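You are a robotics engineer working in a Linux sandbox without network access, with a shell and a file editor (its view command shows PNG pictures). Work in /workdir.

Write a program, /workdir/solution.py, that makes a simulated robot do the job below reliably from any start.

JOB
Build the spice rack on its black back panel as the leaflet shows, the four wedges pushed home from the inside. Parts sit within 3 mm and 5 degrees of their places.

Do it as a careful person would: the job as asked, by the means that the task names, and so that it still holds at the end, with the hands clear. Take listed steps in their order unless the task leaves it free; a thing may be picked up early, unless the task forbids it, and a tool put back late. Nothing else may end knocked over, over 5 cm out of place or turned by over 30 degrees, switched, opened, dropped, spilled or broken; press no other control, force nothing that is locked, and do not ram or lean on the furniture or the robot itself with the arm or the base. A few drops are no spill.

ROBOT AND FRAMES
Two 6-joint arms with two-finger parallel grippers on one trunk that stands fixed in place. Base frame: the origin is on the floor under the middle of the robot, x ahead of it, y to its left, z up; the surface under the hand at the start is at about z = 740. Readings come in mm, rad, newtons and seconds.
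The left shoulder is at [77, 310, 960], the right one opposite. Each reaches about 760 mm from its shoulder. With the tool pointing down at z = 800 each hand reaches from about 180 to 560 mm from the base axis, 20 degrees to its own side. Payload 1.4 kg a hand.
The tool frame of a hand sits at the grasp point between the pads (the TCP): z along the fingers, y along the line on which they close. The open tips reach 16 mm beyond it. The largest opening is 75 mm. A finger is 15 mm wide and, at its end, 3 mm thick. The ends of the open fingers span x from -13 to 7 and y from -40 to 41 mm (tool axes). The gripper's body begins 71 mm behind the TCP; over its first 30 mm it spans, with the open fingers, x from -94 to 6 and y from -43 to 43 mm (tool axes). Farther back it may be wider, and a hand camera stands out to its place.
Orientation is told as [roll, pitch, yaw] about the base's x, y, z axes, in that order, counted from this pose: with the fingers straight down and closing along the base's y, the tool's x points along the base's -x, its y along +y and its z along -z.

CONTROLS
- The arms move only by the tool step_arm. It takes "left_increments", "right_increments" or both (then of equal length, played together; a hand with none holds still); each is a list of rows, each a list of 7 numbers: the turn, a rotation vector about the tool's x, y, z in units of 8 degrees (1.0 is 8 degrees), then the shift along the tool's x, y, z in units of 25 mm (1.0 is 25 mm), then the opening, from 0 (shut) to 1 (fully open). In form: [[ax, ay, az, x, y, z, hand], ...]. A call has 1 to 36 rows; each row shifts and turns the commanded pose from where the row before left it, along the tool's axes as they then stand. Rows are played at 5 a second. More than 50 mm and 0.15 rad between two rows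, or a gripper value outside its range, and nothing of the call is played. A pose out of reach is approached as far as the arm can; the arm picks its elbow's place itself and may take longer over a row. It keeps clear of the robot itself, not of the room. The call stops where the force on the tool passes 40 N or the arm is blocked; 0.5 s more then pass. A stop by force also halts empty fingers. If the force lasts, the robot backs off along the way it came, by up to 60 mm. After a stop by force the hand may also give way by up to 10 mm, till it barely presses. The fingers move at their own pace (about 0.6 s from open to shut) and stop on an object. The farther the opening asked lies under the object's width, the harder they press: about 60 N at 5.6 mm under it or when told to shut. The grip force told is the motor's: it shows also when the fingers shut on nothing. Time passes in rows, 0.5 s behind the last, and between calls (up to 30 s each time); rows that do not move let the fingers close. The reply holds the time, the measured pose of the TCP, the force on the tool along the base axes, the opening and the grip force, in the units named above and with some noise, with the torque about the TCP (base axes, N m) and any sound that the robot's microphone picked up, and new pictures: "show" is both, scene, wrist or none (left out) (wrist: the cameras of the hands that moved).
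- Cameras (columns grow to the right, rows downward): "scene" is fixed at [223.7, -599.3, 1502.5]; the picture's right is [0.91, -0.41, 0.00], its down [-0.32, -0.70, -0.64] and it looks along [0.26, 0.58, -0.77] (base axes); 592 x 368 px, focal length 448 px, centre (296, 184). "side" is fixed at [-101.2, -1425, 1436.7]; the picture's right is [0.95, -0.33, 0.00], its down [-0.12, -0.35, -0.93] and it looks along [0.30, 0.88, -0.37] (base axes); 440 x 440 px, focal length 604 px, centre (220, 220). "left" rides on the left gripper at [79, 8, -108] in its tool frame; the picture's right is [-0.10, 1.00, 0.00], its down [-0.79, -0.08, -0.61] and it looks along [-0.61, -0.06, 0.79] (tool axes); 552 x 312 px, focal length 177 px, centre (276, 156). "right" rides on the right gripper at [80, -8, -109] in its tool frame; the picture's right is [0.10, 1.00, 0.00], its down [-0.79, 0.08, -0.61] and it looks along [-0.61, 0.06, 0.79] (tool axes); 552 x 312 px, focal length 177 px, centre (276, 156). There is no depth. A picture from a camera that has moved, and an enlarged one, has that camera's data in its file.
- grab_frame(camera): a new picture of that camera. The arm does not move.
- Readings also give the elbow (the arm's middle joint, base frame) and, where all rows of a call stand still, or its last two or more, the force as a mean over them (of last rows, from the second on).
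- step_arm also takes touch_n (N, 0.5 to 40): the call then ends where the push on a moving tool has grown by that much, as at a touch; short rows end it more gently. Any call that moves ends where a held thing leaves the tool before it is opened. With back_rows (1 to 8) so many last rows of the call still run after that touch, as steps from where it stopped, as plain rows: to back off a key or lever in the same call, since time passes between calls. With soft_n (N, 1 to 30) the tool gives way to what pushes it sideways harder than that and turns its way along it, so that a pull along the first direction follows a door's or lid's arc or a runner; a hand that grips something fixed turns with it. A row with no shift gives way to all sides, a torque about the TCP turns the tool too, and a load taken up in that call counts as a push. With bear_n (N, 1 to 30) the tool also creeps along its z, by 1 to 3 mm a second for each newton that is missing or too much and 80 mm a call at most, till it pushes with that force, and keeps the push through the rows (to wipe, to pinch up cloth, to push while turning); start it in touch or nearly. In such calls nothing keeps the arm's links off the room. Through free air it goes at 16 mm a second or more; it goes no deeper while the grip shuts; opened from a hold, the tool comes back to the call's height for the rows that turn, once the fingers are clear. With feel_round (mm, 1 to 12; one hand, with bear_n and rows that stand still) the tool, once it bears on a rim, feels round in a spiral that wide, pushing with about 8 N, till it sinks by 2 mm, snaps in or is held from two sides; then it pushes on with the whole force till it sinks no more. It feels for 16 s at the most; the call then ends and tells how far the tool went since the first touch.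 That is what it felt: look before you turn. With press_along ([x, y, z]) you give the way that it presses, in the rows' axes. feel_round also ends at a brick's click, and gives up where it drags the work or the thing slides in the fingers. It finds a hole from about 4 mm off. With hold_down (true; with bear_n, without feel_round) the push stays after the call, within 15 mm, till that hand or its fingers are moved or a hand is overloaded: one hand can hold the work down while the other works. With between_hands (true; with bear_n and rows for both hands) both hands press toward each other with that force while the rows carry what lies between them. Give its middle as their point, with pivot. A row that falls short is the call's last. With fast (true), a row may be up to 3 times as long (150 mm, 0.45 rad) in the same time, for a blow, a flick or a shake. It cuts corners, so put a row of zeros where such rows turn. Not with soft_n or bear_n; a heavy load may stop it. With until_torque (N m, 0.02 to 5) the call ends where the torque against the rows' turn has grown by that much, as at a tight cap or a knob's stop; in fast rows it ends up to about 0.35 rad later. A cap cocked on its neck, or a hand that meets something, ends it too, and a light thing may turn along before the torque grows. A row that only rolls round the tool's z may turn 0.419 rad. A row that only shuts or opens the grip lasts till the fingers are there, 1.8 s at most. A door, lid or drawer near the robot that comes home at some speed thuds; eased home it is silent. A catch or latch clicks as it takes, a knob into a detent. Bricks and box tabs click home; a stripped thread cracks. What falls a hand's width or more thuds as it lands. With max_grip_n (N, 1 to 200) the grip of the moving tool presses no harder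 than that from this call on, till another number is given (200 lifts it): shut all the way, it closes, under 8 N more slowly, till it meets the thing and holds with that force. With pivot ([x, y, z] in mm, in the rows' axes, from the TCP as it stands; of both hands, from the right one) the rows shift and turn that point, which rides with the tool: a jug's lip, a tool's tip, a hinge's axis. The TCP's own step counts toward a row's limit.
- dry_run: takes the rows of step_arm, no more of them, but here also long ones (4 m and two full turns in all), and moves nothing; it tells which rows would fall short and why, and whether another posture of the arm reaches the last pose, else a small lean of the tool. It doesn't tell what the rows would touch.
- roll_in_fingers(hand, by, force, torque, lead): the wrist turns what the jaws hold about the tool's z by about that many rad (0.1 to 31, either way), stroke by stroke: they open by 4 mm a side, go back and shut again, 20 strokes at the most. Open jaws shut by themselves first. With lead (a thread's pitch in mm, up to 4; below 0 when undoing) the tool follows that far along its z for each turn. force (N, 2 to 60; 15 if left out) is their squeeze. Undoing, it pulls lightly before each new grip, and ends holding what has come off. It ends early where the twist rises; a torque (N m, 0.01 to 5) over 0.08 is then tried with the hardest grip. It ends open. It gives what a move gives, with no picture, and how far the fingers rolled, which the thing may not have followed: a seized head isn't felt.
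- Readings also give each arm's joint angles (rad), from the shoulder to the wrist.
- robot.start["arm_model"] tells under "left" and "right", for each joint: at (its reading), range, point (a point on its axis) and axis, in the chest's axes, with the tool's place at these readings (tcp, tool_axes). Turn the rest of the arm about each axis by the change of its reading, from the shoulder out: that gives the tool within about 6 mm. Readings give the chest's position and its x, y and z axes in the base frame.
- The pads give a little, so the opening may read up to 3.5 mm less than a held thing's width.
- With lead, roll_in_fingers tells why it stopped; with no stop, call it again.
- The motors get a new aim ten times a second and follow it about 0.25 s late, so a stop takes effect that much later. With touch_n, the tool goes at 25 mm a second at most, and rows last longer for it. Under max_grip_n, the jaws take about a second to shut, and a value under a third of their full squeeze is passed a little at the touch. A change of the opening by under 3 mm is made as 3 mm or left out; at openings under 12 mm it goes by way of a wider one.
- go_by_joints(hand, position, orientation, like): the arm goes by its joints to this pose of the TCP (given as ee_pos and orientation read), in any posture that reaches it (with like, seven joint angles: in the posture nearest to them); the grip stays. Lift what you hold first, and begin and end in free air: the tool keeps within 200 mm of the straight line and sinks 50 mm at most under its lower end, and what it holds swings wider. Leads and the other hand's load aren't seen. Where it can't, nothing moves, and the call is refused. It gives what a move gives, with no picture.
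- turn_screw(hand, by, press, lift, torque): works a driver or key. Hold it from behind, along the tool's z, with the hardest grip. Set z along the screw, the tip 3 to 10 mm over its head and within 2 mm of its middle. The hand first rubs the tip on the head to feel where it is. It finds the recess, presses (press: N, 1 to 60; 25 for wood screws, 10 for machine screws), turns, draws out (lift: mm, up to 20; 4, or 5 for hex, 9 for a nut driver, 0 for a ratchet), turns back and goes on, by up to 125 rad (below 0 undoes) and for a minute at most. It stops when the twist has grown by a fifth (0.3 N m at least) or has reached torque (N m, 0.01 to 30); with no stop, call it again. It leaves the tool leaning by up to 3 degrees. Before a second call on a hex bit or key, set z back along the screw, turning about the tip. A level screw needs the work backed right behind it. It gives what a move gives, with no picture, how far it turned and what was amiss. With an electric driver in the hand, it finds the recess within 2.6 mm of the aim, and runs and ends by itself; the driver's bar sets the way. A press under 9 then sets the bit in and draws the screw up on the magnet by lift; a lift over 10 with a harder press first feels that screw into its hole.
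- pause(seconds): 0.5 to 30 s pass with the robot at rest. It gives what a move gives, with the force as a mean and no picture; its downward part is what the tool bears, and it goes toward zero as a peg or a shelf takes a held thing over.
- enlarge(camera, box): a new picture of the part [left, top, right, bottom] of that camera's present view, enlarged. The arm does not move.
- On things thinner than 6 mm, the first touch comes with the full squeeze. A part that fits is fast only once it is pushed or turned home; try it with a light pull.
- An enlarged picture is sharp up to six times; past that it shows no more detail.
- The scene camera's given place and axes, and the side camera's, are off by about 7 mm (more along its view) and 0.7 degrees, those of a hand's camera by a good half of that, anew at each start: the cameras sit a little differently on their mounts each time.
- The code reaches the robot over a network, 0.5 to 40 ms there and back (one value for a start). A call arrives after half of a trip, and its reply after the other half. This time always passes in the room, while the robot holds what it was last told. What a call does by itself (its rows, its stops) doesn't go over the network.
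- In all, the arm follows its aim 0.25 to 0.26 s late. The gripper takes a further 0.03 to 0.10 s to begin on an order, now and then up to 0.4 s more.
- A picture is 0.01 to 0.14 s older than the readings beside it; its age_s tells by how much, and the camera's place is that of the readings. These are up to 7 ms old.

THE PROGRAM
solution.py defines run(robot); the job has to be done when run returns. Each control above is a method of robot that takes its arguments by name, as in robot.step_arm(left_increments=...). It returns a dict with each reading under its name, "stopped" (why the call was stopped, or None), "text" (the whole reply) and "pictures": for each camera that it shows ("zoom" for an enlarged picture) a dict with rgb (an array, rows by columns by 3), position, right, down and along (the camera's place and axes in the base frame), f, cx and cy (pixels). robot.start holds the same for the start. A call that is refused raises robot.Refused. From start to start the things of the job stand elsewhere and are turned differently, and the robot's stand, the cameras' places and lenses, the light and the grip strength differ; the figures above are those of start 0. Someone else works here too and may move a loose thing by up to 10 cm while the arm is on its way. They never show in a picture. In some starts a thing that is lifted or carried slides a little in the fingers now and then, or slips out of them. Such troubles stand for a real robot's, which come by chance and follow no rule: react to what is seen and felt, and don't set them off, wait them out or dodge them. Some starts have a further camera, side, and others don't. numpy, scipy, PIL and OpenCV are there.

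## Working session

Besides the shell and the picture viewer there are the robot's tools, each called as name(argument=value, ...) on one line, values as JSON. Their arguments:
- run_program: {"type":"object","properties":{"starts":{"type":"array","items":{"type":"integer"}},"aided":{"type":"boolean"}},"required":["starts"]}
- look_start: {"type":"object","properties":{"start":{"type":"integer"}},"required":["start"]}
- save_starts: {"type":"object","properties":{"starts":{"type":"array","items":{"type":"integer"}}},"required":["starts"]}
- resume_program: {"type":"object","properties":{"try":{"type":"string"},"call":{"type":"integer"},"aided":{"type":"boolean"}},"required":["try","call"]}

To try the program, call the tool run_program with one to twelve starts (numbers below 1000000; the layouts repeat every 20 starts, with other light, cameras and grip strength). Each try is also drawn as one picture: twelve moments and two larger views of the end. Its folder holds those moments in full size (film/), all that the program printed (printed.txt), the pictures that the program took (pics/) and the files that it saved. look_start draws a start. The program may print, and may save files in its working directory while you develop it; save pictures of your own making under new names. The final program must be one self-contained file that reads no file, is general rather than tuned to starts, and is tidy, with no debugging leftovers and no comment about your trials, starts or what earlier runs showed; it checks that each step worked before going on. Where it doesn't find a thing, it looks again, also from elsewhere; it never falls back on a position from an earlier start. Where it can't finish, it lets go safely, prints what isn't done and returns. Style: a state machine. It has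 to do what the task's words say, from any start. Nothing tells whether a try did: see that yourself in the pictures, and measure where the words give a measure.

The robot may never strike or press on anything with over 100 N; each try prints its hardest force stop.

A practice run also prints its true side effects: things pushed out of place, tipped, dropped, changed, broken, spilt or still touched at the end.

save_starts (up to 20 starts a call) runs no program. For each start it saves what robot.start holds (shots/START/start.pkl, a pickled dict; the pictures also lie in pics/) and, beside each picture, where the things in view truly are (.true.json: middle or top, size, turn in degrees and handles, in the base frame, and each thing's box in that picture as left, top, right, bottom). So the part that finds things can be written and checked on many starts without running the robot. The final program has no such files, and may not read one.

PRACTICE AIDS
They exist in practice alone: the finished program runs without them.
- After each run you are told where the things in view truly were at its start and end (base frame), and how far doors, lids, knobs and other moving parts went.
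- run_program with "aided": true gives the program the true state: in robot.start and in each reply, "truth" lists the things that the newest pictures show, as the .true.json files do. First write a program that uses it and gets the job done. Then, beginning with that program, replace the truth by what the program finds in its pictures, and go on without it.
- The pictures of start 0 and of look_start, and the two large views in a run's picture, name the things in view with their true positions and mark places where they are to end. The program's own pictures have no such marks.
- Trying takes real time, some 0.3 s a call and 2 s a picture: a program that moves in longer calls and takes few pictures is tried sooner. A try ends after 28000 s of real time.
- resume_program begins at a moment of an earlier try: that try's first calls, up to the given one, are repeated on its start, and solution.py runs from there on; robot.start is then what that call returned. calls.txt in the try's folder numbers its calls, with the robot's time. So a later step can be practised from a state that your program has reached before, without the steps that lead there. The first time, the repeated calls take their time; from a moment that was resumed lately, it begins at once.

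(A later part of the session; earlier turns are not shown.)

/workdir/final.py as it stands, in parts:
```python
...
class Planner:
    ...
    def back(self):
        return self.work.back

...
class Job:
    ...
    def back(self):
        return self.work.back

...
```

run_program(starts=[220,221,222,223,224,225,226,227,232,234], aided=false)

```text
start 220: the program ran to its end; ended at 987 s after 981 calls; force stops 0; side effects: none; picture: runs/048_start220/film.png
truly, at the start (base frame, mm): spice rack back middle [499.0, -40.0, 746.0], turned -95.0 degrees; birch side panel middle [500.0, 210.0, 795.0], turned 0.0 degrees; white shelf strip middle [500.0, -215.0, 776.0], turned 0.0 degrees; oak guard rail middle [328.0, 114.0, 744.0], turned 103.0 degrees; walnut wedge middle [645.0, 256.0, 751.0], turned 160.0 degrees; walnut wedge middle [620.0, 310.0, 751.0], turned -15.0 degrees; birch side panel middle [500.0, 155.0, 795.0], turned 0.0 degrees; white shelf strip middle [500.0, -270.0, 776.0], turned 0.0 degrees; oak guard rail middle [309.0, -202.0, 744.0], turned -82.0 degrees; walnut wedge middle [488.0, -335.0, 751.0], turned -18.0 degrees; walnut wedge middle [647.0, -79.0, 751.0], turned 67.0 degrees; black divider middle [500.0, 265.0, 776.0], turned 0.0 degrees; blue plug middle [297.0, -521.0, 747.0], turned 0.0 degrees; blue plug middle [342.0, -521.0, 747.0], turned 0.0 degrees
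truly, at the end (base frame, mm): spice rack back middle [399.0, -45.0, 746.0], turned -93.0 degrees; birch side panel middle [404.0, 55.0, 790.0], turned -3.0 degrees; white shelf strip middle [413.0, -46.0, 782.0], turned 86.0 degrees; oak guard rail middle [367.0, -43.0, 817.0], turned 86.0 degrees; walnut wedge middle [462.0, 52.0, 832.0], turned 87.0 degrees; walnut wedge middle [373.0, 56.0, 832.0], turned 86.0 degrees; birch side panel middle [392.0, -145.0, 790.0], turned -3.0 degrees; white shelf strip middle [324.0, -41.0, 782.0], turned 87.0 degrees; oak guard rail middle [456.0, -49.0, 817.0], turned -93.0 degrees; walnut wedge middle [361.0, -144.0, 832.0], turned -93.0 degrees; walnut wedge middle [450.0, -149.0, 832.0], turned -93.0 degrees; black divider middle [369.0, -44.0, 782.0], turned -3.0 degrees; green rocker switch middle [360.0, 510.0, 760.0], turned -90.0 degrees; blue plug middle [297.0, -521.0, 747.0], turned 0.0 degrees; blue plug middle [342.0, -521.0, 747.0], turned 0.0 degrees; green plug middle [382.0, -521.0, 747.0], turned 0.0 degrees
The spice rack is built.

start 221: the program ran to its end; ended at 980 s after 1048 calls; force stops 0; side effects: none; picture: runs/048_start221/film.png
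truly, at the start (base frame, mm): spice rack back middle [518.0, -74.0, 746.0], turned -112.0 degrees; birch side panel middle [500.0, 160.0, 795.0], turned 0.0 degrees; white shelf strip middle [500.0, -265.0, 776.0], turned 0.0 degrees; oak guard rail middle [296.0, 80.0, 744.0], turned -89.0 degrees; walnut wedge middle [373.0, 225.0, 751.0], turned -143.0 degrees; walnut wedge middle [695.0, 181.0, 751.0], turned -15.0 degrees; birch side panel middle [500.0, 105.0, 795.0], turned 0.0 degrees; white shelf strip middle [500.0, -320.0, 776.0], turned 0.0 degrees; oak guard rail middle [320.0, -203.0, 744.0], turned -79.0 degrees; walnut wedge middle [438.0, -394.0, 751.0], turned -154.0 degrees; walnut wedge middle [341.0, -378.0, 751.0], turned -169.0 degrees; black divider middle [500.0, 215.0, 776.0], turned 0.0 degrees; green rocker switch middle [360.0, 460.0, 760.0], turned -90.0 degrees; white rocker switch middle [440.0, 460.0, 760.0], turned -90.0 degrees; clear fuse cover middle [335.0, 580.0, 752.0], turned -90.0 degrees; yellow rocker switch middle [520.0, 460.0, 760.0], turned -90.0 degrees
truly, at the end (base frame, mm): spice rack back middle [378.0, -79.0, 746.0], turned -90.0 degrees; birch side panel middle [378.0, 22.0, 790.0], turned 0.0 degrees; white shelf strip middle [303.0, -78.0, 782.0], turned 90.0 degrees; oak guard rail middle [346.0, -79.0, 816.0], turned -90.0 degrees; walnut wedge middle [346.0, 21.0, 832.0], turned 90.0 degrees; walnut wedge middle [436.0, 22.0, 832.0], turned 90.0 degrees; birch side panel middle [377.0, -178.0, 790.0], turned 0.0 degrees; white shelf strip middle [393.0, -78.0, 782.0], turned 90.0 degrees; oak guard rail middle [436.0, -79.0, 816.0], turned -90.0 degrees; walnut wedge middle [435.0, -179.0, 832.0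], turned -90.0 degrees; walnut wedge middle [345.0, -179.0, 832.0], turned -90.0 degrees; black divider middle [348.0, -78.0, 782.0], turned 0.0 degrees; green rocker switch middle [360.0, 460.0, 760.0], turned -90.0 degrees; white rocker switch middle [440.0, 460.0, 760.0], turned -90.0 degrees; blue plug middle [297.0, -571.0, 747.0], turned 0.0 degrees; blue plug middle [342.0, -571.0, 747.0], turned 0.0 degrees
Setback: a shelf has slipped out of the fingers
The spice rack is built.

start 222: the program ran to its end; ended at 911 s after 942 calls; force stops 0; side effects: none; picture: runs/048_start222/film.png
truly, at the start (base frame, mm): spice rack back middle [530.0, -10.0, 746.0], turned 93.0 degrees; birch side panel middle [500.0, 210.0, 795.0], turned 0.0 degrees; white shelf strip middle [500.0, -215.0, 776.0], turned 0.0 degrees; oak guard rail middle [321.0, 122.0, 744.0], turned -104.0 degrees; walnut wedge middle [384.0, 324.0, 751.0], turned 114.0 degrees; walnut wedge middle [667.0, 199.0, 751.0], turned -18.0 degrees; birch side panel middle [500.0, 155.0, 795.0], turned 0.0 degrees; white shelf strip middle [500.0, -270.0, 776.0], turned 0.0 degrees; oak guard rail middle [318.0, -216.0, 744.0], turned 86.0 degrees; walnut wedge middle [303.0, -388.0, 751.0], turned -104.0 degrees; walnut wedge middle [385.0, -374.0, 751.0], turned 50.0 degrees; black divider middle [500.0, 265.0, 776.0], turned 0.0 degrees; blue plug middle [297.0, -521.0, 747.0], turned 0.0 degrees; blue plug middle [342.0, -521.0, 747.0], turned 0.0 degrees; green plug middle [382.0, -521.0, 747.0], turned 0.0 degrees; green rocker switch middle [360.0, 510.0, 760.0], turned -90.0 degrees
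truly, at the end (base frame, mm): spice rack back middle [400.0, -32.0, 746.0], turned 91.0 degrees; birch side panel middle [401.0, -132.0, 790.0], turned -179.0 degrees; white shelf strip middle [475.0, -31.0, 782.0], turned 91.0 degrees; oak guard rail middle [432.0, -31.0, 817.0], turned -89.0 degrees; walnut wedge middle [341.0, 68.0, 832.0], turned 91.0 degrees; walnut wedge middle [430.0, 69.0, 832.0], turned 91.0 degrees; birch side panel middle [398.0, 68.0, 790.0], turned -179.0 degrees; white shelf strip middle [385.0, -32.0, 782.0], turned 91.0 degrees; oak guard rail middle [342.0, -33.0, 816.0], turned 91.0 degrees; walnut wedge middle [343.0, -132.0, 832.0], turned -89.0 degrees; walnut wedge middle [433.0, -132.0, 832.0], turned -89.0 degrees; black divider middle [429.0, -32.0, 782.0], turned 1.0 degrees; green rocker switch middle [360.0, 510.0, 760.0], turned -90.0 degrees; blue plug middle [297.0, -521.0, 747.0], turned 0.0 degrees; blue plug middle [342.0, -521.0, 747.0], turned 0.0 degrees; green plug middle [382.0, -521.0, 747.0], turned 0.0 degrees
The spice rack is built.

start 223: the program ran to its end; ended at 939 s after 950 calls; force stops 0; side effects: none; picture: runs/048_start223/film.png
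truly, at the start (base frame, mm): spice rack back middle [462.0, -14.0, 746.0], turned -91.0 degrees; birch side panel middle [450.0, 210.0, 795.0], turned 0.0 degrees; white shelf strip middle [450.0, -215.0, 776.0], turned 0.0 degrees; oak guard rail middle [278.0, 142.0, 744.0], turned -87.0 degrees; walnut wedge middle [289.0, 347.0, 751.0], turned 77.0 degrees; walnut wedge middle [591.0, 291.0, 751.0], turned -119.0 degrees; birch side panel middle [450.0, 155.0, 795.0], turned 0.0 degrees; white shelf strip middle [450.0, -270.0, 776.0], turned 0.0 degrees; oak guard rail middle [275.0, -205.0, 744.0], turned -84.0 degrees; walnut wedge middle [581.0, -181.0, 751.0], turned -6.0 degrees; walnut wedge middle [452.0, -393.0, 751.0], turned -31.0 degrees; black divider middle [450.0, 265.0, 776.0], turned 0.0 degrees; white rocker switch middle [390.0, 510.0, 760.0], turned -90.0 degrees; green rocker switch middle [310.0, 510.0, 760.0], turned -90.0 degrees; yellow rocker switch middle [470.0, 510.0, 760.0], turned -90.0 degrees; leaflet middle [736.0, -58.0, 873.0], turned -87.0 degrees
truly, at the end (base frame, mm): spice rack back middle [409.0, -38.0, 746.0], turned -93.0 degrees; birch side panel middle [414.0, 62.0, 790.0], turned -3.0 degrees; white shelf strip middle [424.0, -39.0, 782.0], turned 87.0 degrees; oak guard rail middle [377.0, -37.0, 816.0], turned -93.0 degrees; walnut wedge middle [382.0, 63.0, 832.0], turned 87.0 degrees; walnut wedge middle [462.0, -142.0, 832.0], turned -93.0 degrees; birch side panel middle [404.0, -138.0, 790.0], turned -3.0 degrees; white shelf strip middle [334.0, -34.0, 782.0], turned 87.0 degrees; oak guard rail middle [467.0, -41.0, 816.0], turned -93.0 degrees; walnut wedge middle [472.0, 59.0, 832.0], turned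 87.0 degrees; walnut wedge middle [372.0, -137.0, 832.0], turned -93.0 degrees; black divider middle [379.0, -37.0, 782.0], turned -3.0 degrees; green rocker switch middle [310.0, 510.0, 760.0], turned -90.0 degrees; blue plug middle [292.0, -521.0, 747.0], turned 0.0 degrees; green plug middle [332.0, -521.0, 747.0], turned 0.0 degrees; blue plug middle [247.0, -521.0, 747.0], turned 0.0 degrees
The spice rack is built.

start 224: the program ran to its end; ended at 925 s after 940 calls; force stops 0; side effects: none; picture: runs/048_start224/film.png
truly, at the start (base frame, mm): spice rack back middle [526.0, -17.0, 746.0], turned -86.0 degrees; birch side panel middle [500.0, 210.0, 795.0], turned 0.0 degrees; white shelf strip middle [500.0, -215.0, 776.0], turned 0.0 degrees; oak guard rail middle [312.0, 116.0, 744.0], turned -102.0 degrees; walnut wedge middle [659.0, 339.0, 751.0], turned 7.0 degrees; walnut wedge middle [530.0, 345.0, 751.0], turned -93.0 degrees; birch side panel middle [500.0, 155.0, 795.0], turned 0.0 degrees; white shelf strip middle [500.0, -270.0, 776.0], turned 0.0 degrees; oak guard rail middle [341.0, -267.0, 744.0], turned 91.0 degrees; walnut wedge middle [391.0, 4.0, 751.0], turned -93.0 degrees; walnut wedge middle [639.0, -181.0, 751.0], turned 172.0 degrees; black divider middle [500.0, 265.0, 776.0], turned 0.0 degrees; green rocker switch middle [360.0, 510.0, 760.0], turned -90.0 degrees; clear fuse cover middle [335.0, 630.0, 752.0], turned -90.0 degrees; white rocker switch middle [440.0, 510.0, 760.0], turned -90.0 degrees; yellow rocker switch middle [520.0, 510.0, 760.0], turned -90.0 degrees
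truly, at the end (base frame, mm): spice rack back middle [401.0, -31.0, 746.0], turned -90.0 degrees; birch side panel middle [401.0, 69.0, 790.0], turned 0.0 degrees; white shelf strip middle [416.0, -32.0, 782.0], turned 90.0 degrees; oak guard rail middle [459.0, -31.0, 816.0], turned -90.0 degrees; walnut wedge middle [369.0, -132.0, 832.0], turned -90.0 degrees; walnut wedge middle [459.0, 69.0, 832.0], turned 90.0 degrees; birch side panel middle [401.0, -131.0, 790.0], turned 0.0 degrees; white shelf strip middle [326.0, -32.0, 782.0], turned 90.0 degrees; oak guard rail middle [369.0, -31.0, 816.0], turned 90.0 degrees; walnut wedge middle [369.0, 69.0, 832.0], turned 90.0 degrees; walnut wedge middle [459.0, -132.0, 832.0], turned -90.0 degrees; black divider middle [371.0, -31.0, 782.0], turned 0.0 degrees; green rocker switch middle [360.0, 510.0, 760.0], turned -90.0 degrees; blue plug middle [297.0, -521.0, 747.0], turned 0.0 degrees; blue plug middle [343.0, -521.0, 747.0], turned 0.0 degrees; green plug middle [382.0, -521.0, 747.0], turned 0.0 degrees
The spice rack is built.

start 225: the program ran to its end; ended at 1307 s after 813 calls; force stops 0; side effects: none; picture: runs/048_start225/film.png
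truly, at the start (base frame, mm): spice rack back middle [491.0, -22.0, 746.0], turned 96.0 degrees; birch side panel middle [500.0, 210.0, 795.0], turned 0.0 degrees; white shelf strip middle [500.0, -215.0, 776.0], turned 0.0 degrees; oak guard rail middle [297.0, 85.0, 744.0], turned 79.0 degrees; walnut wedge middle [708.0, 268.0, 751.0], turned 7.0 degrees; walnut wedge middle [681.0, 360.0, 751.0], turned 63.0 degrees; birch side panel middle [500.0, 155.0, 795.0], turned 0.0 degrees; white shelf strip middle [500.0, -270.0, 776.0], turned 0.0 degrees; oak guard rail middle [300.0, -285.0, 744.0], turned -104.0 degrees; walnut wedge middle [635.0, -60.0, 751.0], turned 114.0 degrees; walnut wedge middle [512.0, -328.0, 751.0], turned -145.0 degrees; black divider middle [500.0, 265.0, 776.0], turned 0.0 degrees; green rocker switch middle [360.0, 510.0, 760.0], turned -90.0 degrees; clear fuse cover middle [335.0, 630.0, 752.0], turned -90.0 degrees; white rocker switch middle [440.0, 510.0, 760.0], turned -90.0 degrees; yellow rocker switch middle [520.0, 510.0, 760.0], turned -90.0 degrees
truly, at the end (base frame, mm): spice rack back middle [403.0, -31.0, 746.0], turned 89.0 degrees; birch side panel middle [401.0, -131.0, 790.0], turned 179.0 degrees; white shelf strip middle [500.0, -215.0, 776.0], turned 0.0 degrees; oak guard rail middle [439.0, 338.0, 744.0], turned -180.0 degrees; walnut wedge middle [708.0, 268.0, 751.0], turned 7.0 degrees; walnut wedge middle [681.0, 360.0, 751.0], turned 63.0 degrees; birch side panel middle [428.0, -40.0, 758.0], turned -149.0 degrees; white shelf strip middle [500.0, -270.0, 776.0], turned 0.0 degrees; oak guard rail middle [315.0, -357.0, 744.0], turned -111.0 degrees; walnut wedge middle [635.0, -60.0, 751.0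], turned 114.0 degrees; walnut wedge middle [512.0, -328.0, 751.0], turned -145.0 degrees; black divider middle [500.0, 265.0, 776.0], turned 0.0 degrees; green rocker switch middle [360.0, 510.0, 760.0], turned -90.0 degrees; blue plug middle [297.0, -521.0, 747.0], turned 0.0 degrees; blue plug middle [342.0, -521.0, 747.0], turned 0.0 degrees; green plug middle [382.0, -521.0, 747.0], turned 0.0 degrees
Setback: a rail is not where it was
Setback: the left arm was stopped: stopped in row 5 (left hand): the held thing left the tool; the commanded pose is now the measured one
Setback: no side panel is in sight and in reach
Setback: no side panel is in sight and in reach
Setback: no side panel is in sight and in reach
Setback: no side panel is in sight and in reach
Setback: no side panel is in sight and in reach
Setback: no side panel is in sight and in reach
Setback: no side panel is in sight and in reach
Setback: no side panel is in sight and in reach
Setback: no side panel is in sight and in reach
Setback: no side panel is in sight and in reach
Setback: no side panel is in sight and in reach
Setback: no side panel is in sight and in reach
Setback: no side panel is in sight and in reach
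Not done: 1 x side panel, 2 x shelf, 1 x divider, 2 x rail, 4 x wedge

start 226: the program ran to its end; ended at 934 s after 933 calls; force stops 0; side effects: none; picture: runs/048_start226/film.png
truly, at the start (base frame, mm): spice rack back middle [454.0, -25.0, 746.0], turned -99.0 degrees; birch side panel middle [450.0, 210.0, 795.0], turned 0.0 degrees; white shelf strip middle [450.0, -215.0, 776.0], turned 0.0 degrees; oak guard rail middle [277.0, 124.0, 744.0], turned -84.0 degrees; walnut wedge middle [567.0, 325.0, 751.0], turned 72.0 degrees; walnut wedge middle [477.0, 328.0, 751.0], turned -9.0 degrees; birch side panel middle [450.0, 155.0, 795.0], turned 0.0 degrees; white shelf strip middle [450.0, -270.0, 776.0], turned 0.0 degrees; oak guard rail middle [276.0, -249.0, 744.0], turned 87.0 degrees; walnut wedge middle [293.0, -71.0, 751.0], turned 73.0 degrees; walnut wedge middle [564.0, -381.0, 751.0], turned 108.0 degrees; black divider middle [450.0, 265.0, 776.0], turned 0.0 degrees; green rocker switch middle [310.0, 510.0, 760.0], turned -90.0 degrees; white rocker switch middle [390.0, 510.0, 760.0], turned -90.0 degrees; clear fuse cover middle [285.0, 630.0, 752.0], turned -90.0 degrees; yellow rocker switch middle [470.0, 510.0, 760.0], turned -90.0 degrees
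truly, at the end (base frame, mm): spice rack back middle [403.0, -30.0, 746.0], turned -90.0 degrees; birch side panel middle [404.0, 69.0, 790.0], turned 0.0 degrees; white shelf strip middle [418.0, -31.0, 782.0], turned 90.0 degrees; oak guard rail middle [371.0, -30.0, 816.0], turned -90.0 degrees; walnut wedge middle [462.0, 70.0, 832.0], turned 90.0 degrees; walnut wedge middle [370.0, -130.0, 832.0], turned -90.0 degrees; birch side panel middle [402.0, -131.0, 790.0], turned 0.0 degrees; white shelf strip middle [328.0, -30.0, 782.0], turned 90.0 degrees; oak guard rail middle [461.0, -31.0, 816.0], turned -90.0 degrees; walnut wedge middle [372.0, 70.0, 832.0], turned 89.0 degrees; walnut wedge middle [460.0, -131.0, 832.0], turned -91.0 degrees; black divider middle [373.0, -30.0, 782.0], turned -1.0 degrees; green rocker switch middle [310.0, 510.0, 760.0], turned -90.0 degrees; blue plug middle [293.0, -521.0, 747.0], turned 0.0 degrees; white rocker switch middle [390.0, 510.0, 760.0], turned -90.0 degrees; green plug middle [332.0, -521.0, 747.0], turned 0.0 degrees
Setback: a rail is not where it was
The spice rack is built.

start 227: the program ran to its end; ended at 987 s after 1000 calls; force stops 0; side effects: none; picture: runs/048_start227/film.png
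truly, at the start (base frame, mm): spice rack back middle [528.0, -33.0, 746.0], turned -101.0 degrees; birch side panel middle [500.0, 210.0, 795.0], turned 0.0 degrees; white shelf strip middle [500.0, -215.0, 776.0], turned 0.0 degrees; oak guard rail middle [610.0, 311.0, 744.0], turned 177.0 degrees; walnut wedge middle [367.0, 252.0, 751.0], turned -81.0 degrees; walnut wedge middle [539.0, 368.0, 751.0], turned -155.0 degrees; birch side panel middle [500.0, 155.0, 795.0], turned 0.0 degrees; white shelf strip middle [500.0, -270.0, 776.0], turned 0.0 degrees; oak guard rail middle [324.0, -38.0, 744.0], turned 67.0 degrees; walnut wedge middle [475.0, -367.0, 751.0], turned 4.0 degrees; walnut wedge middle [511.0, -424.0, 751.0], turned -64.0 degrees; black divider middle [500.0, 265.0, 776.0], turned 0.0 degrees; green rocker switch middle [360.0, 510.0, 760.0], turned -90.0 degrees; white rocker switch middle [440.0, 510.0, 760.0], turned -90.0 degrees; clear fuse cover middle [335.0, 630.0, 752.0], turned -90.0 degrees; yellow rocker switch middle [520.0, 510.0, 760.0], turned -90.0 degrees
truly, at the end (base frame, mm): spice rack back middle [410.0, -30.0, 746.0], turned -90.0 degrees; birch side panel middle [411.0, 70.0, 790.0], turned 0.0 degrees; white shelf strip middle [425.0, -30.0, 782.0], turned 90.0 degrees; oak guard rail middle [468.0, -30.0, 816.0], turned 90.0 degrees; walnut wedge middle [379.0, 69.0, 832.0], turned 89.0 degrees; walnut wedge middle [469.0, 70.0, 832.0], turned 90.0 degrees; birch side panel middle [409.0, -130.0, 790.0], turned 0.0 degrees; white shelf strip middle [335.0, -30.0, 782.0], turned 90.0 degrees; oak guard rail middle [379.0, -30.0, 816.0], turned 90.0 degrees; walnut wedge middle [378.0, -130.0, 832.0], turned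 -91.0 degrees; walnut wedge middle [467.0, -131.0, 832.0], turned -90.0 degrees; black divider middle [380.0, -30.0, 782.0], turned 0.0 degrees; green rocker switch middle [360.0, 510.0, 760.0], turned -90.0 degrees; blue plug middle [297.0, -521.0, 747.0], turned 0.0 degrees; blue plug middle [342.0, -521.0, 747.0], turned 0.0 degrees; green plug middle [382.0, -521.0, 747.0], turned 0.0 degrees
The spice rack is built.

start 232: the program ran to its end; ended at 1009 s after 1002 calls; force stops 0; side effects: none; picture: runs/048_start232/film.png
truly, at the start (base frame, mm): spice rack back middle [505.0, -33.0, 746.0], turned -80.0 degrees; birch side panel middle [500.0, 210.0, 795.0], turned 0.0 degrees; white shelf strip middle [500.0, -215.0, 776.0], turned 0.0 degrees; oak guard rail middle [329.0, 101.0, 744.0], turned -93.0 degrees; walnut wedge middle [471.0, 355.0, 751.0], turned -161.0 degrees; walnut wedge middle [597.0, 260.0, 751.0], turned -40.0 degrees; birch side panel middle [500.0, 155.0, 795.0], turned 0.0 degrees; white shelf strip middle [500.0, -270.0, 776.0], turned 0.0 degrees; oak guard rail middle [319.0, -214.0, 744.0], turned -79.0 degrees; walnut wedge middle [396.0, -394.0, 751.0], turned -58.0 degrees; walnut wedge middle [518.0, -390.0, 751.0], turned 108.0 degrees; black divider middle [500.0, 265.0, 776.0], turned 0.0 degrees; blue plug middle [297.0, -521.0, 747.0], turned 0.0 degrees; blue plug middle [342.0, -521.0, 747.0], turned 0.0 degrees; leaflet middle [750.0, 75.0, 873.0], turned -87.0 degrees; green plug middle [382.0, -521.0, 747.0], turned 0.0 degrees
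truly, at the end (base frame, mm): spice rack back middle [401.0, -37.0, 746.0], turned -92.0 degrees; birch side panel middle [404.0, 63.0, 790.0], turned -2.0 degrees; white shelf strip middle [416.0, -37.0, 782.0], turned 88.0 degrees; oak guard rail middle [369.0, -36.0, 817.0], turned -92.0 degrees; walnut wedge middle [372.0, 65.0, 832.0], turned 88.0 degrees; walnut wedge middle [462.0, 62.0, 832.0], turned 88.0 degrees; birch side panel middle [398.0, -137.0, 790.0], turned -2.0 degrees; white shelf strip middle [326.0, -34.0, 782.0], turned 88.0 degrees; oak guard rail middle [459.0, -39.0, 817.0], turned -92.0 degrees; walnut wedge middle [366.0, -136.0, 832.0], turned -92.0 degrees; walnut wedge middle [456.0, -139.0, 832.0], turned -92.0 degrees; black divider middle [371.0, -36.0, 782.0], turned -2.0 degrees; green rocker switch middle [360.0, 510.0, 760.0], turned -90.0 degrees; blue plug middle [297.0, -521.0, 747.0], turned 0.0 degrees; blue plug middle [342.0, -521.0, 747.0], turned 0.0 degrees; green plug middle [382.0, -521.0, 747.0], turned 0.0 degrees
The spice rack is built.

start 234: the program ran to its end; ended at 844 s after 871 calls; force stops 0; side effects: none; picture: runs/048_start234/film.png
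truly, at the start (base frame, mm): spice rack back middle [479.0, -37.0, 746.0], turned -94.0 degrees; birch side panel middle [450.0, 210.0, 795.0], turned 0.0 degrees; white shelf strip middle [450.0, -215.0, 776.0], turned 0.0 degrees; oak guard rail middle [291.0, 88.0, 744.0], turned 92.0 degrees; walnut wedge middle [641.0, 319.0, 751.0], turned 134.0 degrees; walnut wedge middle [322.0, 354.0, 751.0], turned 131.0 degrees; birch side panel middle [450.0, 155.0, 795.0], turned 0.0 degrees; white shelf strip middle [450.0, -270.0, 776.0], turned 0.0 degrees; oak guard rail middle [260.0, -291.0, 744.0], turned -84.0 degrees; walnut wedge middle [270.0, -120.0, 751.0], turned 42.0 degrees; walnut wedge middle [344.0, -322.0, 751.0], turned -32.0 degrees; black divider middle [450.0, 265.0, 776.0], turned 0.0 degrees; green rocker switch middle [310.0, 510.0, 760.0], turned -90.0 degrees; white rocker switch middle [390.0, 510.0, 760.0], turned -90.0 degrees; clear fuse cover middle [285.0, 630.0, 752.0], turned -90.0 degrees; yellow rocker switch middle [470.0, 510.0, 760.0], turned -90.0 degrees
truly, at the end (base frame, mm): spice rack back middle [394.0, -27.0, 746.0], turned -90.0 degrees; birch side panel middle [393.0, 73.0, 790.0], turned 0.0 degrees; white shelf strip middle [409.0, -27.0, 782.0], turned 90.0 degrees; oak guard rail middle [451.0, -27.0, 816.0], turned 90.0 degrees; walnut wedge middle [452.0, -128.0, 832.0], turned -90.0 degrees; walnut wedge middle [361.0, 73.0, 832.0], turned 90.0 degrees; birch side panel middle [394.0, -127.0, 790.0], turned 0.0 degrees; white shelf strip middle [319.0, -28.0, 782.0], turned 90.0 degrees; oak guard rail middle [362.0, -27.0, 816.0], turned -90.0 degrees; walnut wedge middle [362.0, -128.0, 832.0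], turned -90.0 degrees; walnut wedge middle [451.0, 74.0, 832.0], turned 90.0 degrees; black divider middle [364.0, -27.0, 782.0], turned 0.0 degrees; green rocker switch middle [310.0, 510.0, 760.0], turned -90.0 degrees; white rocker switch middle [390.0, 510.0, 760.0], turned -90.0 degrees; blue plug middle [292.0, -521.0, 747.0], turned 0.0 degrees; green plug middle [332.0, -521.0, 747.0], turned 0.0 degrees
The spice rack is built.
```

```bash
cd /workdir; cmp solution.py final.py && echo same; grep -nE "open\(|pickle|truth|/workdir|TODO|debug" solution.py | head -5
python3 - <<'E'
import numpy as np
# true end states as reported: back(x,y,yaw); sides; shelves; divider; rails; wedges
E={220:[(399,-45,-93),[(404,55,790),(392,-145,790)],[(413,-46,782),(324,-41,782)],[(369,-44,782)],[(367,-43,817),(456,-49,817)],[(462,52,832),(373,56,832),(361,-144,832),(450,-149,832)]],
221:[(378,-79,-90),[(378,22,790),(377,-178,790)],[(303,-78,782),(393,-78,782)],[(348,-78,782)],[(346,-79,816),(436,-79,816)],[(346,21,832),(436,22,832),(435,-179,832),(345,-179,832)]],
222:[(400,-32,91),[(401,-132,790),(398,68,790)],[(475,-31,782),(385,-32,782)],[(429,-32,782)],[(432,-31,817),(342,-33,816)],[(341,68,832),(430,69,832),(343,-132,832),(433,-132,832)]],
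223:[(409,-38,-93),[(414,62,790),(404,-138,790)],[(424,-39,782),(334,-34,782)],[(379,-37,782)],[(377,-37,816),(467,-41,816)],[(382,63,832),(462,-142,832),(472,59,832),(372,-137,832)]],
224:[(401,-31,-90),[(401,69,790),(401,-131,790)],[(416,-32,782),(326,-32,782)],[(371,-31,782)],[(459,-31,816),(369,-31,816)],[(369,-132,832),(459,69,832),(369,69,832),(459,-132,832)]],
226:[(403,-30,-90),[(404,69,790),(402,-131,790)],[(418,-31,782),(328,-30,782)],[(373,-30,782)],[(371,-30,816),(461,-31,816)],[(462,70,832),(370,-130,832),(372,70,832),(460,-131,832)]],
227:[(410,-30,-90),[(411,70,790),(409,-130,790)],[(425,-30,782),(335,-30,782)],[(380,-30,782)],[(468,-30,816),(379,-30,816)],[(379,69,832),(469,70,832),(378,-130,832),(467,-131,832)]],
232:[(401,-37,-92),[(404,63,790),(398,-137,790)],[(416,-37,782),(326,-34,782)],[(371,-36,782)],[(369,-36,817),(459,-39,817)],[(372,65,832),(462,62,832),(366,-136,832),(456,-139,832)]],
234:[(394,-27,-90),[(393,73,790),(394,-127,790)],[(409,-27,782),(319,-28,782)],[(364,-27,782)],[(451,-27,816),(362,-27,816)],[(452,-128,832),(361,73,832),(362,-128,832),(451,74,832)]]}
G=[[(100,0,790),(-100,0,790)],[(0,15,782),(0,-75,782)],[(0,-30,782)],[(0,58,816),(0,-32,816)],[(a,b,832) for a in(100,-100) for b in(58,-32)]]
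for s,(b,*gs) in E.items():
    a=np.radians(b[2]);R=np.array([[np.cos(a),np.sin(a)],[-np.sin(a),np.cos(a)]])
    print(s,[round(float(max(min(np.linalg.norm(np.r_[R@(np.array(p[:2])-b[:2]),p[2]]-q) for q in np.array(g)) for p in ps)),1) for ps,g in zip(gs,G)])
E
cat runs/048_start225/printed.txt | head -4; grep -n "left the tool" runs/048_start225/calls.txt | head -3 | cut -c1-300
```

```text
same
220 [1.8, 1.0, 0.6, 1.7, 2.0]
221 [1.4, 1.0, 1.0, 0.0, 1.0]
222 [0.7, 0.3, 1.1, 1.1, 1.3]
223 [0.3, 0.2, 0.6, 0.7, 1.1]
224 [0.0, 1.0, 0.0, 0.0, 1.0]
226 [1.4, 1.0, 0.0, 1.0, 1.4]
227 [1.0, 0.0, 0.0, 1.0, 1.4]
232 [0.5, 0.5, 0.1, 1.0, 1.2]
234 [1.0, 1.0, 0.0, 1.0, 1.4]
Setback: a rail is not where it was
Setback: the left arm was stopped: stopped in row 5 (left hand): the held thing left the tool; the commanded pose is now the measured one
Setback: no side panel is in sight and in reach
Setback: no side panel is in sight and in reach
```

View /workdir/runs/048_start225/film.png

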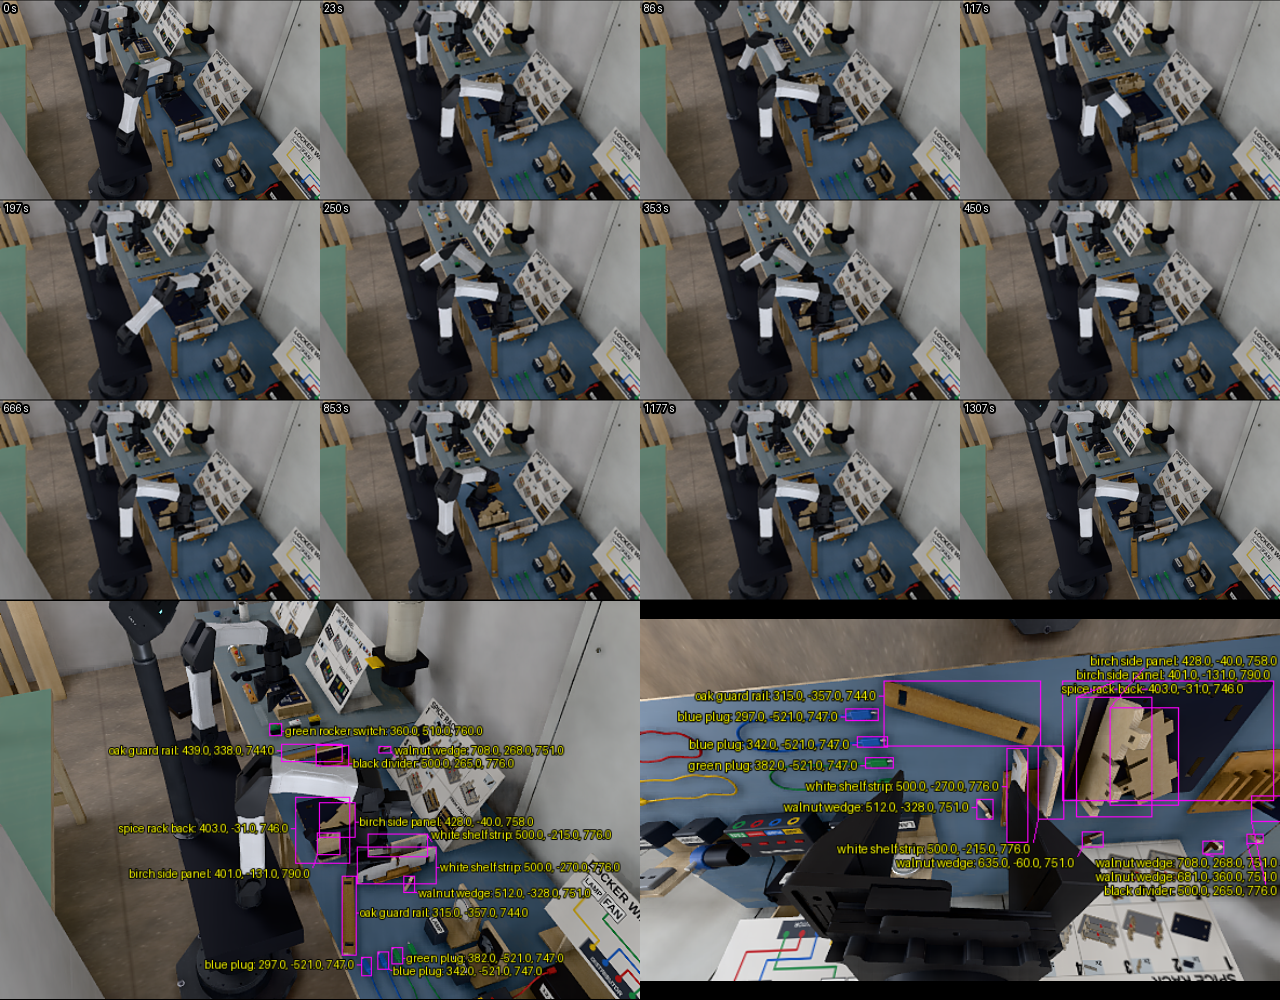

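View /workdir/runs/048_start221/film.png

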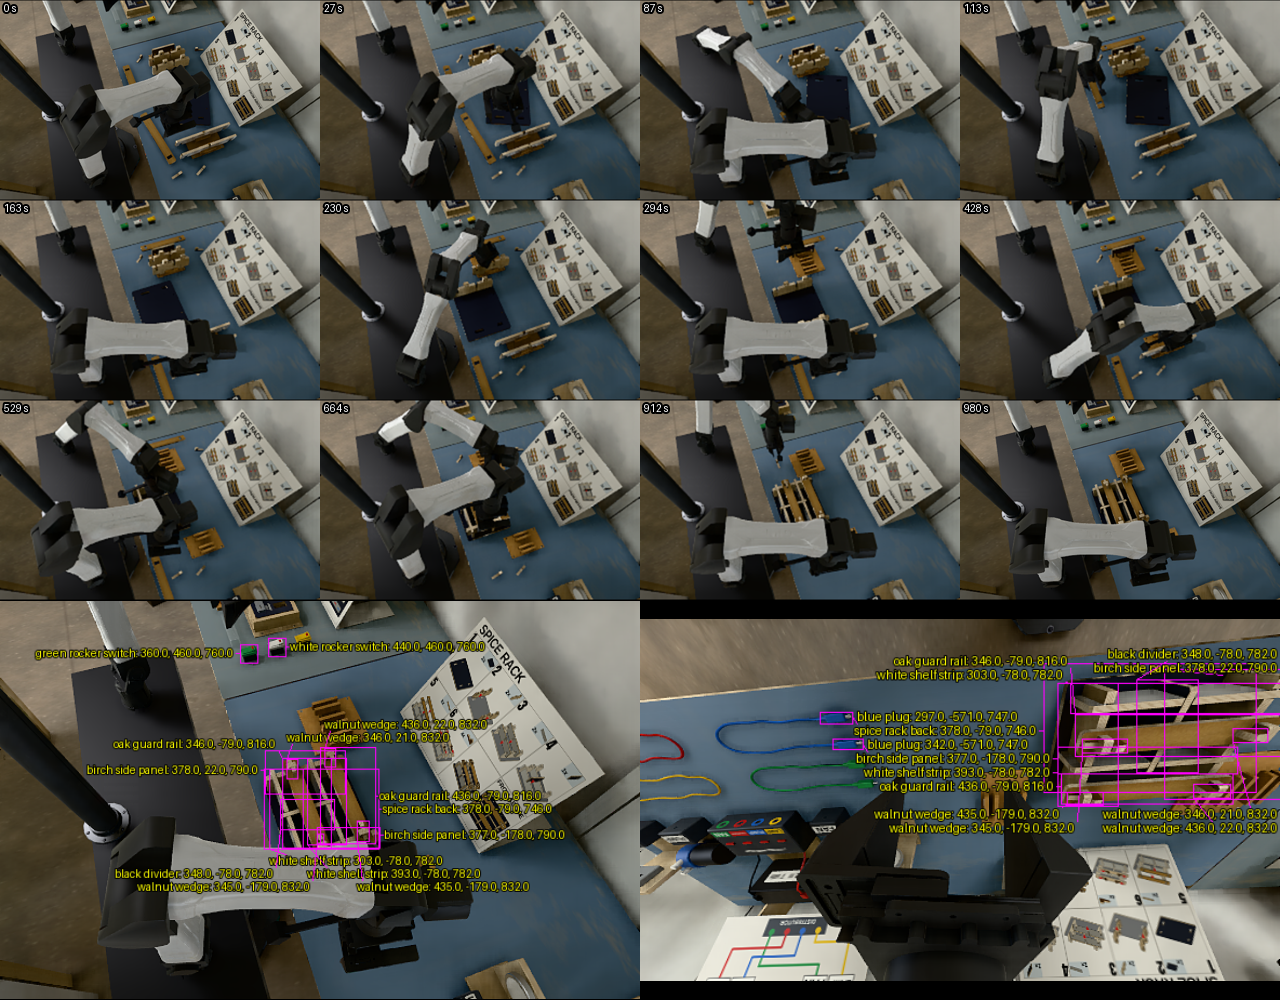

